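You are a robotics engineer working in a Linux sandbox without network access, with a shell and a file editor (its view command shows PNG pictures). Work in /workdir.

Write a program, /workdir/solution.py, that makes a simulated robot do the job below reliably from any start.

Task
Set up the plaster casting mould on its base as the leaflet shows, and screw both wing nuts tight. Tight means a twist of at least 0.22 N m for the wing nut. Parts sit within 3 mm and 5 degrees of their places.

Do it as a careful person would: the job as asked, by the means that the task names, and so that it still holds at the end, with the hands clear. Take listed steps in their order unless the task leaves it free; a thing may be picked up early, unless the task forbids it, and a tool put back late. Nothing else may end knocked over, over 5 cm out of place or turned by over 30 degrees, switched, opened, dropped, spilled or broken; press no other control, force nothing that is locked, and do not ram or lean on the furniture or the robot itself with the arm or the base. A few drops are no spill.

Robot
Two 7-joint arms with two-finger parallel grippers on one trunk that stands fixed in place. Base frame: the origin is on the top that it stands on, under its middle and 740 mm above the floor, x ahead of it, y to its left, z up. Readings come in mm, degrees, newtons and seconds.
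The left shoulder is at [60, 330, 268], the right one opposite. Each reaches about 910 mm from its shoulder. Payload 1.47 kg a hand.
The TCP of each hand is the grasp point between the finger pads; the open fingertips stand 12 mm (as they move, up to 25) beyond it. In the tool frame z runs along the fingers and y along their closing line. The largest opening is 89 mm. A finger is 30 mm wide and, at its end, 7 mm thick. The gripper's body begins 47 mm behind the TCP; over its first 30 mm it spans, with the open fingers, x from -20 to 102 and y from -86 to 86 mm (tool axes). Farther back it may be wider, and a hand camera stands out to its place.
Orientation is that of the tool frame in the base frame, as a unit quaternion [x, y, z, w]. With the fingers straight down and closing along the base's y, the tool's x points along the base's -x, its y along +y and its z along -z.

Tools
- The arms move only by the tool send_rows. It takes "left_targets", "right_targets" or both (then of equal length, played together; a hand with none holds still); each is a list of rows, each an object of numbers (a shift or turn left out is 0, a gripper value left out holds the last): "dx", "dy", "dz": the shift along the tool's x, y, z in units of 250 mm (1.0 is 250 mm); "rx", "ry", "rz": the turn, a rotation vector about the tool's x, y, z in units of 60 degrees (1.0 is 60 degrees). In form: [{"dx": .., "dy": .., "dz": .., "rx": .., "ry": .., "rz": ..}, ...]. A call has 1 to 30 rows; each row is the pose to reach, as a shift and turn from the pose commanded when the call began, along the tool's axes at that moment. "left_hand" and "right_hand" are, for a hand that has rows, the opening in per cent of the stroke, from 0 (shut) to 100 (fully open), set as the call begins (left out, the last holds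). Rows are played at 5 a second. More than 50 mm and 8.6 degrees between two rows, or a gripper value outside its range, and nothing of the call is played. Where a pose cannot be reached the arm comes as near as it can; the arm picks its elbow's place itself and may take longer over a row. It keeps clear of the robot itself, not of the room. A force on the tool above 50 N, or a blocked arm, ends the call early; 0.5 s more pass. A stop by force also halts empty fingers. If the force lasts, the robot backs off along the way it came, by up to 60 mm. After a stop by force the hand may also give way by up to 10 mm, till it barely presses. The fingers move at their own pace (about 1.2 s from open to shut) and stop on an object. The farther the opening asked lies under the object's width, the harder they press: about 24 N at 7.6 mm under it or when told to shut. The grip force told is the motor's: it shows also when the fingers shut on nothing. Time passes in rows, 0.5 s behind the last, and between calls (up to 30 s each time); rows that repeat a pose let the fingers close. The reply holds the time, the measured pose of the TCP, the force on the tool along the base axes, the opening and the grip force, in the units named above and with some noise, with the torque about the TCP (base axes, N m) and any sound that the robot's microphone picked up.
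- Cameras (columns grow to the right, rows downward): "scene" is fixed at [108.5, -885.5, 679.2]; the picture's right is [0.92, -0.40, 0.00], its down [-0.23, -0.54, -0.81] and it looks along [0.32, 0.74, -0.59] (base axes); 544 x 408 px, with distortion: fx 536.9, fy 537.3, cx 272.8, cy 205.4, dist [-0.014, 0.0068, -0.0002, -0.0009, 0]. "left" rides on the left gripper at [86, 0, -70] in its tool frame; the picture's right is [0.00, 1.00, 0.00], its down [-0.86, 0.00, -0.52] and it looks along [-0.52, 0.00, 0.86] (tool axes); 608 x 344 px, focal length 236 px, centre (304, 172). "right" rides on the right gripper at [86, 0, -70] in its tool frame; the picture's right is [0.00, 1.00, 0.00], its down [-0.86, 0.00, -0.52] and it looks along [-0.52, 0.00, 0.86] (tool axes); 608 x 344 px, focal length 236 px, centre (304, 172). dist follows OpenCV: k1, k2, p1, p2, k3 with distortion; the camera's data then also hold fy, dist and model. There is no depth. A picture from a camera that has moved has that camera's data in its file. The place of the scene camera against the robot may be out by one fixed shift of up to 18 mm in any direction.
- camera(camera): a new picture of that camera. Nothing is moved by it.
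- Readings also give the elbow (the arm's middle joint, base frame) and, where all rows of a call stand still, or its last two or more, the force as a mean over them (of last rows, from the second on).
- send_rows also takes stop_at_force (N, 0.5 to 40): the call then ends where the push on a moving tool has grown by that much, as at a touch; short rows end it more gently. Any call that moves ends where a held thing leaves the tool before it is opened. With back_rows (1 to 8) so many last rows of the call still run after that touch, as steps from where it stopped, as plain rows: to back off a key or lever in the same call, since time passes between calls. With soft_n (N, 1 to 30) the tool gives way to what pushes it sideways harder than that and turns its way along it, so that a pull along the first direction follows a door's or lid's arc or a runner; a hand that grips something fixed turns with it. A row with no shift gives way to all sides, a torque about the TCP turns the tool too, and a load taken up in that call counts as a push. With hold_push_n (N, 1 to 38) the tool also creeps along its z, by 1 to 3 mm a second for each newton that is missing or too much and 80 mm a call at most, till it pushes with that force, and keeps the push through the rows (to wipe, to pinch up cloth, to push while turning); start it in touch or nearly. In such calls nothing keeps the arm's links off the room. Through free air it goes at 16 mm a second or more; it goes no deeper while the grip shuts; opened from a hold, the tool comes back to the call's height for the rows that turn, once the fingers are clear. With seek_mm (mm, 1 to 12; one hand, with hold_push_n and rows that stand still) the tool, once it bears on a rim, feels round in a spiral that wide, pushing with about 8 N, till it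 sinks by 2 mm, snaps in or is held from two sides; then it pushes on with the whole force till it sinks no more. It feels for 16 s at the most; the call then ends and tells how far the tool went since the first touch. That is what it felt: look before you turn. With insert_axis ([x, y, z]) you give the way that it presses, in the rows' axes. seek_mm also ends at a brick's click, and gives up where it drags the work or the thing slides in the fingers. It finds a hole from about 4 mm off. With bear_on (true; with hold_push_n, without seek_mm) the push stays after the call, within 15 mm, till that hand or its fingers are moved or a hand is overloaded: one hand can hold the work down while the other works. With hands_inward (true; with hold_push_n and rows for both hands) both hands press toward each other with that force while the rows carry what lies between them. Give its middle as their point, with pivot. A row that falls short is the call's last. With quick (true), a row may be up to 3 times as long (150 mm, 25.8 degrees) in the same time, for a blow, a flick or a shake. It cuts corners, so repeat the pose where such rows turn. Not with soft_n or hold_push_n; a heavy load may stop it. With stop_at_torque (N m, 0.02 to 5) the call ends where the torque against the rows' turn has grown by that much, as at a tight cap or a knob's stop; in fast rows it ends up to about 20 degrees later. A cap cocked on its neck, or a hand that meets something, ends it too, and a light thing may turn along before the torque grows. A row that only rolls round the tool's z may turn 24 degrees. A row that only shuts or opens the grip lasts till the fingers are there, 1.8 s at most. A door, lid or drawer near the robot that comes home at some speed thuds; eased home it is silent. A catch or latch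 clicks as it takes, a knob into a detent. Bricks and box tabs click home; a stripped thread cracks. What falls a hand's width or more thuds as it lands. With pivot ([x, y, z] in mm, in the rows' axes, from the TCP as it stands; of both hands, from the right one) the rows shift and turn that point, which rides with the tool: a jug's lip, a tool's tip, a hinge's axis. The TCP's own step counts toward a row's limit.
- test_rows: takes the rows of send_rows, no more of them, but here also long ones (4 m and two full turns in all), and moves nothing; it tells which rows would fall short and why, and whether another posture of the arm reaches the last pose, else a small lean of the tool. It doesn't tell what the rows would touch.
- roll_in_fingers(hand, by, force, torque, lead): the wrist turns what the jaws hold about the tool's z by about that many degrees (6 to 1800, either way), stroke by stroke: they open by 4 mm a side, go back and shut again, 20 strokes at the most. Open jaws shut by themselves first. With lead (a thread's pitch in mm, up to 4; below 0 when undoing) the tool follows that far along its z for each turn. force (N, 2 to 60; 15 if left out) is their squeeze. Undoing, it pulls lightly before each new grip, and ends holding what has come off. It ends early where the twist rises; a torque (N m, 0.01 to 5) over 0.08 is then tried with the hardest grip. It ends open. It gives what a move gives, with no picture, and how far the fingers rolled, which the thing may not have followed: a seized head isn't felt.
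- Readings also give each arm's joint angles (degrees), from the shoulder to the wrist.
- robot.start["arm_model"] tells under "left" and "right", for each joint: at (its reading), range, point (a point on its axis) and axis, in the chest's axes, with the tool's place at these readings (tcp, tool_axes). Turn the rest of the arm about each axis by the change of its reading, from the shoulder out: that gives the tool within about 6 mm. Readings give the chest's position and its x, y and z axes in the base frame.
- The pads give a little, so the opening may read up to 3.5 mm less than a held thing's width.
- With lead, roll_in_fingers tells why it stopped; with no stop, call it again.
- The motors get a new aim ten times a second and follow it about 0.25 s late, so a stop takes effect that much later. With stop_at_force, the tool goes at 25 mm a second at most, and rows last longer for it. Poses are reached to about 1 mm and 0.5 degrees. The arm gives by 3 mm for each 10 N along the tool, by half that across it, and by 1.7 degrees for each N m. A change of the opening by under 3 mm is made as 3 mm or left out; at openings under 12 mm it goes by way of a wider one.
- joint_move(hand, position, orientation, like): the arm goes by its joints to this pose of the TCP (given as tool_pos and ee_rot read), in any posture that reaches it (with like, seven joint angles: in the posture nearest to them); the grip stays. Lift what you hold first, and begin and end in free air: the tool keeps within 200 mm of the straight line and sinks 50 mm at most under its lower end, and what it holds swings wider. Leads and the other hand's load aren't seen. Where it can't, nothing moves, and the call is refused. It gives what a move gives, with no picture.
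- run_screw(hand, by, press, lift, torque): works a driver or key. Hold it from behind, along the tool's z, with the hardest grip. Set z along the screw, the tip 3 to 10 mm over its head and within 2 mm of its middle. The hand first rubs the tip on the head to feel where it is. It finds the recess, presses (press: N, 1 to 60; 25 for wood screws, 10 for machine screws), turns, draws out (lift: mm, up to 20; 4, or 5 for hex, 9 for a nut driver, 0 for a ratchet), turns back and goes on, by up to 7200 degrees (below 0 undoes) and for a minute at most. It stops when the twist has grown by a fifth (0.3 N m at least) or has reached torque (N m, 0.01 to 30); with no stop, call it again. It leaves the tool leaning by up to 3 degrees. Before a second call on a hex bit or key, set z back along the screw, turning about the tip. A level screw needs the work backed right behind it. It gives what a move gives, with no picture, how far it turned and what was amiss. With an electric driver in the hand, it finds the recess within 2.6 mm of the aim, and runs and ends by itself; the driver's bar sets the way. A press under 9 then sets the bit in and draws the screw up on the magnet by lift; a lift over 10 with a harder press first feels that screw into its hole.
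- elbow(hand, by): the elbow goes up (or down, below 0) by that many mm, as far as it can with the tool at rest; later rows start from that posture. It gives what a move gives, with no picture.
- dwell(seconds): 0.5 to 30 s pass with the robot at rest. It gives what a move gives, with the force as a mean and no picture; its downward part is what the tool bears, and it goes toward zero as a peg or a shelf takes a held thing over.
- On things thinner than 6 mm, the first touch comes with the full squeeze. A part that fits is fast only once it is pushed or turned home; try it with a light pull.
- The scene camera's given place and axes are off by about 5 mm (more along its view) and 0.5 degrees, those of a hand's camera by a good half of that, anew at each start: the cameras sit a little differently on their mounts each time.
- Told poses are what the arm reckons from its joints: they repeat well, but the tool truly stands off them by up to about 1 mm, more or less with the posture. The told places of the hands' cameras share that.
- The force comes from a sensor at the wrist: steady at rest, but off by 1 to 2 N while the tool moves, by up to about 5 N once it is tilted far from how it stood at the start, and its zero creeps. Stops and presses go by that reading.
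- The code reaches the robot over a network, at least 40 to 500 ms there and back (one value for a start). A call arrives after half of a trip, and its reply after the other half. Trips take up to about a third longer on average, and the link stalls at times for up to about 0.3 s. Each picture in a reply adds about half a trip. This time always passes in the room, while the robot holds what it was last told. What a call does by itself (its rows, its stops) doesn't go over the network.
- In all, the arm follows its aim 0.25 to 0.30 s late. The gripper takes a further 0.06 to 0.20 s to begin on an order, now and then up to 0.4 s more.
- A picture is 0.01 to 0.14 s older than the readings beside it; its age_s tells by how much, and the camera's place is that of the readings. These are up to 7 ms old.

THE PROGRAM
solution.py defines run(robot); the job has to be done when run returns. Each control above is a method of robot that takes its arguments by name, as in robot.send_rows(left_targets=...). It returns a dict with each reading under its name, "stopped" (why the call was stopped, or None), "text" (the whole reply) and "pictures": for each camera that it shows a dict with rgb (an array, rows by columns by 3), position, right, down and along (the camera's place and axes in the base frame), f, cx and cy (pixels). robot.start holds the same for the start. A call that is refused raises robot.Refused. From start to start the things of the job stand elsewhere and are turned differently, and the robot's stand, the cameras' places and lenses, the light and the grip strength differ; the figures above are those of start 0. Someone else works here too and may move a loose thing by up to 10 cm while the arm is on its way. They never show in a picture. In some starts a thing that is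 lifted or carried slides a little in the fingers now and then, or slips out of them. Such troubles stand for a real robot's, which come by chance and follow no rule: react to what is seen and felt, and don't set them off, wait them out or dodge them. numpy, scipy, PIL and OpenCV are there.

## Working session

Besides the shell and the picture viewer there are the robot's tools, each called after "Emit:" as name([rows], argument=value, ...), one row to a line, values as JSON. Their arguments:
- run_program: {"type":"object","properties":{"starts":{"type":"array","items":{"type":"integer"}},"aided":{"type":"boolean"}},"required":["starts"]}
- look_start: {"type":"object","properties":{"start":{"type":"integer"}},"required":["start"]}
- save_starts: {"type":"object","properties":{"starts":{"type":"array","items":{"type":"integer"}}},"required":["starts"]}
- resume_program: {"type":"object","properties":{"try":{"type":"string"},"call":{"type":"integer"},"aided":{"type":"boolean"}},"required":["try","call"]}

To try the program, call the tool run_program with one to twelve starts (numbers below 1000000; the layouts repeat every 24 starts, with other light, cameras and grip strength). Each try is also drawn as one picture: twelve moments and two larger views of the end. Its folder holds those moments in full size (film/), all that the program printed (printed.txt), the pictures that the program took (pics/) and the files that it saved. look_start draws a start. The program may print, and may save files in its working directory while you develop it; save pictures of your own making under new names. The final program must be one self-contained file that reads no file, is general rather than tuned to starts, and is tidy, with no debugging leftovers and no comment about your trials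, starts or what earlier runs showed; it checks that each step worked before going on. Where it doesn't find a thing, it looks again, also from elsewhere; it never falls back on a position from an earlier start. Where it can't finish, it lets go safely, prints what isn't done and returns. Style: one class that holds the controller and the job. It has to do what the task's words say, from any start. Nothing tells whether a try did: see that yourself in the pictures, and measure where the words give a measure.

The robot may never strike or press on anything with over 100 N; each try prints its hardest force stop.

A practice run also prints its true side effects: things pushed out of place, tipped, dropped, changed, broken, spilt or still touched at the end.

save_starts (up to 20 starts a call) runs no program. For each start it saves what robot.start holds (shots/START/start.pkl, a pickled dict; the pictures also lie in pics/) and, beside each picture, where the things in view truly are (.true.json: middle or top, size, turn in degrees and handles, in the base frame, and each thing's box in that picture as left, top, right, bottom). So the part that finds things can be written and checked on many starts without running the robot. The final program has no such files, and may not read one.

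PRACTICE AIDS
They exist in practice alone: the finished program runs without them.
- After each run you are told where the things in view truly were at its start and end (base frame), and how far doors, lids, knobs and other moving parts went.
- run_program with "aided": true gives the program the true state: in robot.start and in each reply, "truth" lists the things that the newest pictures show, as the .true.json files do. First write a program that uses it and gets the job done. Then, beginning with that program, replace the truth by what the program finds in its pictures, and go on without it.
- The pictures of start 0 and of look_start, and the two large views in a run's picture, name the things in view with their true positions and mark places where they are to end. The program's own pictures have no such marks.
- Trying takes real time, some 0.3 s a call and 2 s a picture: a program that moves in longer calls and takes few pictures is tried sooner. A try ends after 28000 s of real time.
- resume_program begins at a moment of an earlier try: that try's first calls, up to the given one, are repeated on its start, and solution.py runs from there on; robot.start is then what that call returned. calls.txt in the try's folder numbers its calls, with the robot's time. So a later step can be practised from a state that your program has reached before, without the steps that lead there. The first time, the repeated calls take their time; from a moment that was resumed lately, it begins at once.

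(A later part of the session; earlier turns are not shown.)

```bash
cd /workdir && sed -n 255,530p src/job.py
```

```text
    def update(self, part, pose):
        part.pose, part.lost = pose, None
        for other in self.parts:
            if other.seat is not None:
                other.pose = self.base.pose @ other.seat

    def lose(self, part, pose=None):
        part.pose, part.seat, part.lost = None, None, part.pose if pose is None else pose

    def follow(self, part, views):
        """Finds the part again in the newest view; where it is not to be seen there, it is lost."""
        kind, before, others = part.kind, part.pose, self.obstacles(part)
        found, score = self.find(part, views[-1:], around(before, 150))
        if score < kind.sure:
            self.lose(part)
            raise RuntimeError(f"the {kind.name} is not where it was")
        found = nearest_variant(kind, found, before)
        kept = refine(views, kind, before, level_frame(kind, before), leeway(kind, before), others)[0]
        better = judge(views[-1:], kind, [found], others)[0] - judge(views[-1:], kind, [kept], others)[0]
        self.update(part, found if better > 0.04 else kept)
        self.note("follow", part, better)

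    def search(self, part):
        """Looks for a lost part from all sides, where it was last or else where a survey suggests; gives the last views."""
        fallen, turned, guess = part is not self.base, 25 * self.tried["searches"], part.lost
        self.tried["searches"] += 1
        for surveyed in (False, True):
            if surveyed:
                guess = self.find(part, self.survey(turned), WORK_AREA, fallen)[0]
            views = [] if guess is None else self.look_around(guess[:3, 3], turned)
            pose, score = self.find(part, views, around(guess, 170), fallen) if views else (None, 0.0)
            if score > part.kind.sure:
                self.update(part, pose if fallen or part.lost is None else nearest_variant(part.kind, pose, part.lost))
                return views
        raise RuntimeError(f"the {part.kind.name} is not to be seen")

    def inspect(self, views):
        """Counts as lost each part that the views clearly don't show in its seat; tells whether all are there."""
        seated = [part for part in self.parts if part.seat is not None]
        base = self.base.pose
        self.update(self.base, refine(views, FOOT, base, base, leeway(FOOT, base), self.obstacles(self.base))[0])
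        scores = [judge(views, part.kind, [part.pose], self.obstacles(part))[0] for part in seated]
        self.note("inspect", seated, scores)
        for part, score in zip(seated, scores):
            if score < 0.0:
                self.lose(part)
        return all(part.seat is not None for part in seated)

    def adjust(self, hand, views, guesses, reaches, base=None):
        """Calibrates the hand's camera, keeping the sharpest of the fits that the guesses lead to."""
        self.misfit[hand] = max((calibrate(views, guess, reaches, base) for guess in guesses), key=lambda fit: fit[1])[0]
        for view in views:
            view.pose = view.told @ self.misfit[hand]

    def take_stock(self):
        """Finds all things, and learns from the fingers and the base how each hand's camera truly sits."""
        self.overview = self.survey()
        views = {hand: [view for view in self.overview if view.hand == hand] for hand in HANDS}
        for hand in HANDS:
            self.adjust(hand, views[hand], [shift(*guess) for guess in grid(*[span(4, 4)] * 3)], (7, 5, 3, 2, 2))
        self.fixtures = [(LEAFLET, pose) for pose in find_leaflets(self.overview)]
        self.spot(self.base)
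        if self.base.pose is None:
            self.search(self.base)
        for hand in HANDS[::-1]:
            for yaw in (90, 180, 270):
                views[hand] += self.look_at(hand, carry(self.base.pose, 10 * Z), heading(self.base.pose) + yaw, 250, 10)
            self.adjust(hand, views[hand], [self.misfit[hand]], (4, 3, 2, 2, 1.5, 1.5, 1.5), self.base)
        for part in self.parts:
            self.spot(part)
        self.fixtures += [(RACK, raised(part.pose, 0)) for part in self.parts
                          if part.kind in (LONG, END) and part.pose is not None]

    def spot(self, part):
        part.pose = None
        pose, score = self.find(part, self.overview, WORK_AREA)
        part.pose = pose if score > part.kind.sure else None

    # ------------------------------------------------------------ planning

    def ease(self, hand, tools, gaps, without, sweep=0):
        """For each tool pose: the posture above it, the best of its gaps, and a cost that is infinite if it is out."""
        tools = np.array(tools)
        stages = [tools @ turn(Z, degrees) for degrees in range(sweep, -1, -40)]
        angles, costs = postures(self.arms[hand], *stages, np.array([raised(tool) for tool in tools]))
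        others, best_gaps = self.obstacles(without), [choice[-1] for choice in gaps]
        wrists = chain(self.arms[hand], angles)[0][:, 4] + np.outer(tools[:, 2, 3] - TRAVEL_HEIGHT, Z)
        for number in np.flatnonzero(np.isfinite(costs)):
            room = min(clearance(FOREARM, shift(*wrists[number]), others),
                       *(clearance(hand_shape(gaps[number][0]), stage[number], self.body[hand]) for stage in stages))
            costs[number] += 3 - room / 10 if room > 0 else np.inf
            tightness = []
            for rank, gap in enumerate(gaps[number]):
                room = clearance(hand_shape(gap), tools[number], others, 12)
                tightness.append(rank + 24 / (room + 2) if room > 0.5 and off_bench(tools[number], gap) else np.inf)
                if room >= 8:
                    break
            best_gaps[number] = gaps[number][np.argmin(tightness)]
            costs[number] += min(tightness)
        return angles, best_gaps, costs

    def takes(self, part, sources, grips):
        """All ways to take the part up from one of the source poses, the easiest first."""
        found = []
        for hand in HANDS:
            ways = [Record(part=part, hand=hand, grip=grip, source=number) for number, source in enumerate(sources)
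                    for grip in grips if off_bench(source @ grip.pose, grip.width + 7)]
            eased = self.ease(hand, [sources[way.source] @ way.grip.pose for way in ways],
                              [[way.grip.width + more for more in (22, 13, 7)] for way in ways], part) if ways else ()
            for way, way.angles, way.gap, cost in zip(ways, *eased):
                way.cost = cost + way.grip.cost + (hand in self.parked) + 3 * self.tried[hand, way.grip.name] + 2 * self.tried[hand]
            found += ways
        return sorted((way for way in found if np.isfinite(way.cost)), key=lambda way: way.cost)

    def put_cost(self, part, hand, grip, goals, sweep=0):
        tools = [shift(z=part.kind.slack) @ goal @ grip.pose for goal in goals]
        return self.ease(hand, tools, [[grip.width + 4]] * len(goals), part, sweep)[2].min()

    def ways(self, part, sources, goals, grips, sweep=0, margin=0.0):
        """The ways to carry the part from a source pose to a goal pose that are within the margin of the easiest."""
        grips = [grip for grip in grips if off_bench(shift(z=part.kind.slack) @ goals[0] @ grip.pose, grip.width + 4)]
        found, put_costs = [], {}
        for way in self.takes(part, sources, grips):
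            if found and way.cost + 2 > found[0].cost + margin:
                break
            key = way.hand, id(way.grip)
            if key not in put_costs:
                put_costs[key] = self.put_cost(part, way.hand, way.grip, goals, sweep)
            if np.isfinite(put_costs[key]):
                way.cost += put_costs[key]
                found = sorted([*found, way], key=lambda way: way.cost)
        return [way for way in found if way.cost <= found[0].cost + margin]

    def free_spots(self, part, count=8):
        """Upright poses for the part on the bare bench, clear of all things and within reach of both hands if possible."""
        shape, corner, size = part.kind.shape, np.array([60, -500]), np.array([240, 440])
        bare = np.uint8(plan_map(self.overview, "bench", 0, corner, size) > 0.45)
        room = cv2.distanceTransform(np.pad(cv2.medianBlur(bare, 5), 1), cv2.DIST_L2, 5)[1:-1, 1:-1] * MAP_CELL
        places = grid(*map(np.arange, room.shape))[:, ::-1] * MAP_CELL + corner
        merit = np.where(room.ravel() > 25, np.minimum(room.ravel(), shape.radius + 40) - length(places - (330, 0)) / 12, -np.inf)
        spots = []
        while len(spots) < 8 * count and np.isfinite(merit.max()):
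            place = places[merit.argmax()]
            merit[length(places - place) < 45] = -np.inf
            for yaw in range(0, 360, 45):
                spot = shift(*place) @ turn(Z, yaw)
                cells = (carry(spot, shape.points)[None, :, :2] - corner) / MAP_CELL
                if sample(room, cells).min() > 10 and clearance(shape, spot, self.obstacles(part)) > 15:
                    spots.append(spot)
        return spots

    def meetings(self, way, lays):
        """The ways for the other hand to take the part over in mid-air and lay it upright, the easiest first."""
        part, giver, taker = way.part, way.hand, other_than(way.hand)
        grips = [grip for grip in part.kind.grips
                 if clearance(hand_shape(grip.width + 22), grip.pose, [(hand_shape(way.grip.width + 16), way.grip.pose)]) > 12]
        side, found = Y if giver == "left" else -Y, []
        for grip in sorted(grips, key=lambda grip: grip.cost)[:6]:
            poses = [shift(*lays[0][:2, 3], TRAVEL_HEIGHT + 20) @ nudge(np.r_[0, 0, 0, vector]) @ shift(*-part.kind.shape.middle)
                     for vector in Rotation.random(400, 0).as_rotvec(degrees=True)]
            poses = [pose for pose in poses if min(-(pose @ way.grip.pose)[:3, 2] @ side, (pose @ grip.pose)[:3, 2] @ side) > 0.3]
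            if poses:
                gives = self.ease(giver, [pose @ way.grip.pose for pose in poses], [[way.grip.width]] * len(poses), part)
                takes = self.ease(taker, [pose @ grip.pose for pose in poses], [[grip.width + 22]] * len(poses), part)
                backs = postures(self.arms[taker], np.array([pose @ grip.pose @ shift(z=-130) for pose in poses]))
                costs = gives[2] + takes[2] + backs[1] + grip.cost + self.put_cost(part, taker, grip, lays)
                found += [Record(pose=pose, grip=grip, giving=giving, taking=taking, cost=cost) for pose, giving, taking, cost
                          in zip(poses, gives[0], backs[0], costs) if np.isfinite(cost)]
        return sorted(found, key=lambda meeting: meeting.cost)

    # ------------------------------------------------------------ taking and putting

    def reach_for(self, way):
        """Shuts the fingers on the part that way, unless it turns out to be elsewhere; tells whether it did."""
        hand, part, grip = way.hand, way.part, way.grip

        def target(height=None):
            tool = unrolled(part.kind, part.pose) @ grip.pose
            back = Z - tool[2, 1] * tool[:3, 1]
            return tool if height is None else shift(*back * (height - tool[2, 3]) / back[2]) @ tool

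        self.tried[hand, grip.name] += 0.3
        if not self.travel(hand, raised(target()), way.angles):
            return False
        self.set_gap(hand, way.gap)
        views, planned = [], target()
        for height in (TRAVEL_HEIGHT, max(carry(part.pose, part.kind.shape.corners)[:, 2].max() + 45, planned[2, 3] + 20)):
            if views:
                self.approach(hand, target(height))
            views.append(self.picture(hand))
            self.follow(part, views)
            if apart(FINGER_ENDS, target(), planned) > 15:
                return False
        self.tried[hand, grip.name] += 1
        self.approach(hand, target(self.aim[hand][2, 3]))
        if self.feel(hand, target(), 3.0, 5.0) < 2.0:
            self.set_gap(hand, 0)
            if -4 < self.gap(hand) - grip.width < 2.5:
                return True
            self.set_gap(hand, way.gap)
        self.lose(part)
        raise RuntimeError(f"the grip on the {part.kind.name} failed")

    def take(self, way):
        if self.reach_for(way):
            source = unrolled(way.part.kind, way.part.pose)
            slid = (inverse(self.tool(way.hand)) @ source @ way.grip.pose)[:3, 3] * (1, 0, 1)
            self.load = Record(hand=way.hand, part=way.part, width=way.grip.width, source=source,
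                               held=shift(*slid) @ inverse(way.grip.pose))
            self.rise(way.hand)
        return self.load is not None

    def check_load(self):
        load = self.load
        if load and self.gap(load.hand) < load.width - 5:
            self.load = None
            self.lose(load.part, self.tool(load.hand) @ load.held)
            raise RuntimeError(f"the {load.part.kind.name} slipped out of the fingers")

    def look_at_load(self):
        """Takes a picture and finds in it how the load now sits between the fingers."""
        load = self.load
        view = self.picture(load.hand)
        load.part.pose = locate_held(view, load.part.kind, view.tool @ load.held, load.width)
        self.note("held", load, view)
        load.held = inverse(view.tool) @ load.part.pose
        view.blockers.append((load.part.kind.shape, load.part.pose))
        return view

    def carry_to(self, goals, sweep=0):
        """Brings the load over the goal that is easiest to reach; tells which that is."""
        load = self.load
        tools = [shift(z=load.part.kind.slack) @ goal @ inverse(load.held) for goal in goals]
        angles, _, costs = self.ease(load.hand, tools, [[load.width + 4]] * len(goals), load.part, sweep)
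        for best in np.argsort(costs)[:np.isfinite(costs).sum()]:
            if self.travel(load.hand, raised(tools[best]), angles[best]):
                return best
        raise RuntimeError(f"the {load.part.kind.name} can't be brought to its place")

    def let_go(self):
        """Opens the fingers as far as there is room for them, up to a little more than is needed."""
        load, self.load = self.load, None
        roomy = clearance(hand_shape(load.width + 14), self.tool(load.hand), self.obstacles(load.part)) > 1
        self.set_gap(load.hand, load.width + (14 if roomy else 5))

    def set_down(self, goals):
        """Puts the load down in one of the goal poses."""
        load = self.load
        goal = goals[self.carry_to(goals)]
        for height in (60, 25):
            self.look_at_load()
            self.approach(load.hand, shift(z=height) @ goal @ inverse(load.held))
        self.feel(load.hand, shift(z=-4) @ goal @ inverse(load.held), 1.5, 3.0)
        self.let_go()
        load.part.pose = goal
        self.rise(load.hand)

    def hand_over(self, meetings):
        """Passes the load to the other hand."""
        load, giver, taker = self.load, self.load.hand, other_than(self.load.hand)
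        for meeting in meetings[:5]:
            grip = meeting.grip
            if not self.travel(giver, meeting.pose @ inverse(load.held), meeting.giving):
                continue
            self.set_gap(taker, grip.width + 22)
            if not self.swing(taker, meeting.pose @ grip.pose @ shift(z=-130), meeting.taking):
                continue
            self.look_at_load()
            for back in (35, 0):
                self.approach(taker, load.part.pose @ grip.pose @ shift(z=-back))
            self.set_gap(taker, 0)
            if -4 < self.gap(taker) - grip.width < 2.5:
                self.load = Record(hand=taker, part=load.part, width=grip.width, source=load.source, held=inverse(grip.pose))
                self.withdraw(giver, load.width + 16)
                return
```

```bash
cd /workdir && sed -n 1,330p src/vis.py
```

```text
"""Sets up the plaster casting mould as its leaflet shows and screws both wing nuts tight.

Lengths are in mm, angles in degrees, poses are 4 x 4 matrices in the base frame.
"""
from collections import Counter
from contextlib import suppress
from functools import lru_cache, partial
from types import SimpleNamespace as Record

import cv2
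import numpy as np
from scipy.spatial import ConvexHull
from scipy.spatial.transform import Rotation

X, Y, Z = np.eye(3)


# ---------------------------------------------------------------- poses

def shift(x=0.0, y=0.0, z=0.0):
    pose = np.eye(4)
    pose[:3, 3] = x, y, z
    return pose


def turn(axis, degrees):
    pose = np.eye(4)
    pose[:3, :3] = cv2.Rodrigues(np.radians(degrees) * np.asarray(axis, float))[0]
    return pose


def nudge(step):
    """The pose for a shift (first three numbers) and a rotation vector (last three)."""
    return shift(*step[:3]) @ turn(step[3:], 1.0)


def step_of(pose):
    return np.r_[pose[:3, 3], Rotation.from_matrix(pose[:3, :3]).as_rotvec(degrees=True)]


def inverse(pose):
    return np.linalg.inv(pose)


def carry(pose, points):
    return np.asarray(points, float) @ pose[:3, :3].T + pose[:3, 3]


def heading(pose):
    return np.degrees(np.arctan2(pose[1, 0], pose[0, 0]))


def wrap(degrees, period=360.0):
    return (degrees + period / 2) % period - period / 2


def length(vectors):
    return np.linalg.norm(vectors, axis=-1)


def unit(vectors):
    return vectors / (length(vectors)[..., None] + 1e-12)


# ---------------------------------------------------------------- shapes, as unions of convex solids

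def box(x, y, z):
    return np.array([[a, b, c] for a in x for b in y for c in z], float)


def plate(outline, thickness):
    return np.array([[x, side * thickness / 2, z] for x, z in outline for side in (-1, 1)], float)


def post(x, radius, z, sides=16):
    angles = np.arange(sides) * 2 * np.pi / sides
    return np.array([[x + radius * np.cos(a), radius * np.sin(a), c] for a in angles for c in z])


def bevelled(x0, x1, z0, z1, bevel, thickness):
    """A plate with its two corners at z1 cut off."""
    below = z1 - bevel * np.sign(z1 - z0)
    return plate([(x0, z0), (x1, z0), (x1, below), (x1 - bevel, z1), (x0 + bevel, z1), (x0, below)], thickness)


def make_shape(solids, spacing=3.0):
    """The faces of each solid, points spread along all edges, and points well inside."""
    faces, points, along, core = [], [], [], []
    for corners in solids:
        hull, first = ConvexHull(corners), len(points)
        faces.append(np.unique(hull.equations.round(5), axis=0))
        for i, neighbours in enumerate(hull.neighbors):
            for k, j in enumerate(neighbours):
                if i < j and hull.equations[i, :3] @ hull.equations[j, :3] < 0.999:
                    a, b = corners[np.delete(hull.simplices[i], k)]
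                    count = max(1, round(min(length(b - a) / spacing, 2.5 * length(b - a) ** 0.5)))
                    points += [a + (b - a) * (n + 0.5) / count for n in range(count)]
                    along += [unit(b - a)] * count
        core += [(point + corners.mean(0)) / 2 for point in points[first::3]]
    corners = np.vstack(solids)
    middle = (corners.min(0) + corners.max(0)) / 2
    return Record(faces=faces, corners=corners, points=np.array(points), along=np.array(along), core=np.array(core),
                  middle=middle, radius=length(corners - middle).max())


def cast(shape, eye, targets):
    """Where the rays from eye to the targets first meet the shape (1 is at the target), and its normal there."""
    rays = targets - eye
    first, normal = np.full(len(rays), np.inf), np.zeros((len(rays), 3))
    for faces in shape.faces:
        slope = rays @ faces[:, :3].T + 1e-12
        reach = -(faces[:, :3] @ eye + faces[:, 3]) / slope
        entering = np.where(slope < 0, reach, -np.inf)
        enter = entering.max(1)
        hit = (enter < np.where(slope > 0, reach, np.inf).min(1)) & (enter > 0) & (enter < first)
        first[hit] = enter[hit]
        normal[hit] = faces[entering[hit].argmax(1), :3]
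    return first, normal


def depth_in(shape, points):
    """How deep each point lies in the shape; below zero outside it."""
    return np.max([-(points @ faces[:, :3].T + faces[:, 3]).max(1) for faces in shape.faces], axis=0)


def clearance(shape, pose, others, most=25.0, by="points"):
    """The least room between the shape and the others, up to most; by "core" it tells how deeply they overlap."""
    for other, place in others:
        relative = inverse(pose) @ place
        if length(carry(relative, other.middle) - shape.middle) < shape.radius + other.radius + most:
            for solid, points in ((shape, carry(relative, getattr(other, by))),
                                  (other, carry(inverse(relative), getattr(shape, by)))):
                near = ((points > solid.corners.min(0) - most) & (points < solid.corners.max(0) + most)).all(1)
                if near.any():
                    most = min(most, -depth_in(solid, points[near]).max())
                if most < -2:
                    return most
    return most


def visible_edges(shape, eye, up, margin):
    """Edge points seen from eye: the way out across each, whether it is on the outline or a top face, and its weight."""
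    seen = (1 - cast(shape, eye, shape.points)[0]) * length(shape.points - eye) < 0.3
    points, spread = shape.points[seen], np.cross(shape.along[seen], unit(shape.points[seen] - eye))
    offsets = np.array([-margin, -0.1, 0.1, margin])[:, None, None]
    reach, normal = cast(shape, eye, (points + offsets * unit(spread)).reshape(-1, 3))
    reach, normal = np.minimum(reach.reshape(4, -1), 9.0), normal.reshape(4, -1, 3)
    hit, step = reach < 9, abs(np.diff(reach, axis=0)) * length(points - eye) > 3
    outline = (hit[1] != hit[2]) & (hit[0] == hit[1]) & (hit[2] == hit[3])
    alike = (normal[:-1] * normal[1:]).sum(2)
    crease = hit.all(0) & ((alike[1] < 0.8) | step[1]) & (alike[0] > 0.9) & (alike[2] > 0.9)
    level = np.where(hit[1:3], normal[1:3] @ up, -2)
    across = unit(spread) * np.where(level[0] >= level[1], 1, -1)[:, None]
    return [values[outline | crease] for values in (points, across, outline, level.max(0) > 0.8, length(spread))]


# ---------------------------------------------------------------- the parts; each has its origin under its middle

BASE_TOP, GROOVE_FLOOR, STUD_TOP = 18.0, 13.0, 88.0
STUD_X, GROOVE_Y, NOTCH_X = 113.0, 58.2, 70.5
FRAME_TOP, CLAMP_TOP, HUB_HEIGHT, RACK_FLOOR = 62.0, 72.0, 10.0, 6.0
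WING = [(7.5, 1.0), (18.0, 12.5), (18.0, 18.0), (14.3, 20.0), (6.5, 10.0)]

BASE = make_shape([box((-135, 135), (-85, 85), (0, 16.5)), bevelled(-85, 85, 13, BASE_TOP, 1.5, 193)[:, [1, 0, 2]],
                   bevelled(-135, -96, 13, BASE_TOP, 1.5, 170), bevelled(96, 135, 13, BASE_TOP, 1.5, 170)], 4.0)
SEAMS = np.array([(x, y, BASE_TOP - 0.7) for x in (-95.3, 95.3) for y in range(-80, 81, 4) if abs(abs(y) - 29) < 21 or abs(y) > 66])
STUDS = make_shape([post(side * STUD_X, 4.0, (BASE_TOP, STUD_TOP), 6) for side in (-1, 1)])
MOULD, SQUEEZED_MOULD = (make_shape([box((-65, 65), (-half, half), (0, 19))], 2.0) for half in (24, 23.25))
LONG_BOARD = make_shape([box((-95, 95), (-4.5, 4.5), (0, 27))] + [
    bevelled(a, b, 26, 49, 2, 9) for a, b in ((-95, -75.7), (-65.3, 65.3), (75.7, 95))], 1.5)
END_BOARD = make_shape([box((-80, 80), (-4.5, 4.5), (22, 44))] + [
    bevelled(a, b, 23, 0, 2, 9) for a, b in ((-80, -63.4), (-53, -5.2), (5.2, 53), (63.4, 80))], 1.5)
CLAMP = make_shape([box((-14, 14), (-12, 12), (0, 45)), box((-14, 46), (-12, 12), (44, 54))], 1.5)
NUT = make_shape([post(0, 8.0, (0, HUB_HEIGHT))] + [
    plate([(side * r, h) for r, h in WING], 3.5) for side in (-1, 1)], 1.0)
RACK = make_shape([box((-62, 62), (5.5 * side, 20 * side), (0, 22)) for side in (-1, 1)], 8.0)
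POLE = make_shape([post(20, 52, (0, 105), 12), post(0, 35, (0, 700), 8)], 15.0)
OWN_COLUMN = make_shape([post(0, 63, (0, 12)), post(0, 52, (0, 600), 12)], 15.0)
OTHER_ARM = make_shape([post(0, 125, (0, 600), 12)], 15.0)
FOREARM = make_shape([post(0, 85, (-75, 200), 8)], 15.0)
WORK_SPACE = make_shape([box((-135, 135), (-85, 85), (10, 120))], 15.0)
LEAFLET = make_shape([plate([(-5, 0), (190, 0), (145, 265)], 430)], 10.0)

# Colour ranges against the bench's green: log(red / green), log(blue / green), blue plus half of red, brightness.
ANY = (-9.0, 9.0)
VARNISH = ((0.16, 0.68), ANY, (0.14, 0.36), (0.35, 1.5))
COLOURS = {
    "bench": [((-0.12, 0.09), (-0.20, 0.11), ANY, (0.15, 1.9))],
    "wood": [((0.12, 0.38), (-0.50, 0.09), ANY, (0.30, 3.0))],
    "pink": [((0.27, 0.75), (0.07, 0.45), (0.32, 9.0), (0.45, 3.0))],
    "blue": [((-0.90, -0.10), (0.22, 0.90), ANY, (0.25, 3.0))],
    "varnish": [VARNISH],
    "brown": [VARNISH, ((0.33, 0.95), (-0.60, 0.10), ANY, (0.10, 0.90))],
    "yellow": [((0.12, 0.60), (-4.0, -0.50), ANY, (0.40, 3.0)), ((0.12, 0.40), (-0.60, -0.25), ANY, (1.2, 3.0))],
    "steel": [((-0.05, 0.22), (0.09, 0.42), ANY, (0.25, 3.0))],
    "white": [((0.02, 0.22), (0.03, 0.35), ANY, (1.00, 3.0))],
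}


# ---------------------------------------------------------------- the hand, in the tool's axes

FULL_GAP = 89.0


def fingertip(gap):
    """How far the fingertips stand beyond the TCP; their linkage swings them out as they close."""
    return np.sqrt(55.0 ** 2 - (gap / 2 - 9) ** 2) - 30.0


def finger_solids(gap, grow=0.0):
    tip, inner, solids = fingertip(gap), gap / 2, []
    width = (-16 - grow, 16 + grow)
    for side in (-1, 1):
        solids += [box(width, side * np.array([inner - grow, inner + 7 + grow]), (tip - 45, tip + grow)),
                   box(width, side * np.array([inner, inner + 13 + grow]), (tip - 45, tip - 10 + grow)),
                   np.vstack([box(width, side * np.array([inner + 1, inner + 19 + grow]), (tip - 38 + grow,)),
                              box(width, side * np.array([inner + 4, 55 + 0.36 * gap + grow]), (tip - 66, tip - 85))])]
    return solids


FINGER_ENDS = make_shape([box((-14.7, 15), side * (FULL_GAP / 2 + np.array([0.2, 7.6])), (-30, fingertip(FULL_GAP) - 1.4))
                          for side in (-1, 1)], 1.0)


@lru_cache
def hand_shape(gap):
    body = [box((-38, 38), (-56, 56), (-130, -45)), box((-62, 102), (-24, 24), (-130, -66)),
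            post(0, 58, (-280, -130), 10)]
    return make_shape(finger_solids(gap) + body, 5.0)


# ---------------------------------------------------------------- pictures

MAP_CELL, GAMMA = 2.0, 2.2


def chroma(rgb):
    logs = np.log(cv2.GaussianBlur(rgb, (0, 0), 0.7) + 4.0)
    return logs[..., 0] - logs[..., 1], logs[..., 2] - logs[..., 1]


def bench_colour(pictures):
    """The commonest greenish colour, which all other colours are judged against."""
    rgb = np.vstack([picture["rgb"] for picture in pictures]).astype(np.float32)
    red, blue = chroma(rgb)
    chosen = (red < 0.1) & (blue < -0.08) & (red + blue < -0.16) & (rgb[..., 1] > 60)
    for spread in (0.1, 0.06, 0.04):
        chosen = (np.hypot(red - np.median(red[chosen]), blue - np.median(blue[chosen])) < spread) & (rgb[..., 1] > 60)
    return np.median(red[chosen]), np.median(blue[chosen])


def told_pose(picture):
    pose = shift(*picture["position"])
    pose[:3, :3] = Rotation.from_matrix(np.transpose([picture[axis] for axis in ("right", "down", "along")])).as_matrix()
    return pose


def make_view(picture, bench, camera, misfit, gap):
    """camera is the camera's told pose on the tool, misfit its true pose against the told one."""
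    told = told_pose(picture)
    tool = told @ inverse(camera)
    rgb = picture["rgb"].astype(np.float32)
    matrix = np.array([[picture["f"], 0, picture["cx"]], [0, picture.get("fy", picture["f"]), picture["cy"]], [0, 0, 1]])
    if "dist" in picture:
        rgb = cv2.undistort(rgb, matrix, np.asarray(picture["dist"], float))
    red, blue = np.subtract(chroma(rgb), np.float32(bench)[:, None, None])
    fingers = finger_solids(gap, 1.0)
    light = cv2.GaussianBlur(rgb ** GAMMA, (0, 0), 0.6)
    view = Record(light=light, rgb=light ** (1 / GAMMA), told=told, pose=told @ misfit, tool=tool, maps={},
                  focal=matrix[[0, 1], [0, 1]], centre=matrix[:2, 2] - 0.5, clear=np.ones_like(red),
                  tones=(red, blue, blue + red / 2, rgb.max(2) / 118), blockers=[(make_shape(fingers, 50.0), tool)])
    for corners in fingers:
        cv2.fillConvexPoly(view.clear, cv2.convexHull(project(view, carry(tool, corners)).astype(np.int32)), 0.0)
    return view


def colour_map(view, colour):
    """How well each pixel fits the colour, from 0 to 1."""
    if colour not in view.maps:
        inside = [[np.minimum(tone - low, high - tone) / soft
                   for tone, (low, high), soft in zip(view.tones, ranges, (0.08, 0.08, 0.06, 0.1))]
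                  for ranges in COLOURS[colour]]
        view.maps[colour] = np.clip(np.min(inside, axis=1).max(0) + 0.5, 0, 1).astype(np.float32)
    return view.maps[colour]


def project(view, points):
    local = (points - view.pose[:3, 3]) @ view.pose[:3, :3]
    return local[..., :2] / np.maximum(local[..., 2:], 1.0) * view.focal + view.centre


def on_level(view, pixels, height):
    """Where the pixels' rays meet the level plane at that height."""
    rays = np.c_[(pixels - view.centre) / view.focal, np.ones(len(pixels))] @ view.pose[:3, :3].T
    return view.pose[:3, 3] + rays * ((height - view.pose[2, 3]) / np.minimum(rays[:, 2], -0.05))[:, None]


def in_picture(view, pixels, border=2):
    return ((pixels > border) & (pixels < np.array(view.rgb.shape[1::-1]) - 1 - border)).all(-1)


def unblocked(view, points, blockers=()):
    free = in_picture(view, project(view, points))
    for shape, pose in [*view.blockers, *blockers]:
        eye, targets = carry(inverse(pose), view.pose[:3, 3]), carry(inverse(pose), points)
        near = free & (length(np.cross(unit(targets - eye), shape.middle - eye)) < shape.radius)
        if near.any():
            free[near] = cast(shape, eye, targets[near])[0] > 0.998
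    return free


def sample(image, pixels):
    pixels = pixels.astype(np.float32)
    return cv2.remap(image, pixels[..., 0], pixels[..., 1], cv2.INTER_LINEAR, borderMode=cv2.BORDER_REPLICATE)


def edges_in_view(view, shape, pose, blockers=()):
    """The shape's edges that nothing hides from the view; those that run in a rare direction weigh more."""
    eye = carry(inverse(pose), view.pose[:3, 3])
    margin = np.clip(2.0 * length(shape.middle - eye) / view.focal[0], 0.5, 1.6)
    points, across, *more = visible_edges(shape, eye, pose[2, :3], margin)
    sides = carry(pose, np.vstack([points - margin * across, points + margin * across]))
    free = unblocked(view, sides, blockers).reshape(2, -1).all(0)
    points, across, outline, top, weight = (values[free] for values in (points, across, *more))
    weight = weight / (((across @ across.T) ** 2) @ weight + 3) ** 0.6
    return points, across, outline, top, weight * len(weight) / (weight.sum() + 1e-9)


def colour_fit(inner, outer, outline, top):
    """How well the colours on both sides suit an edge; steep faces mirror their surroundings, so they tell nothing."""
```

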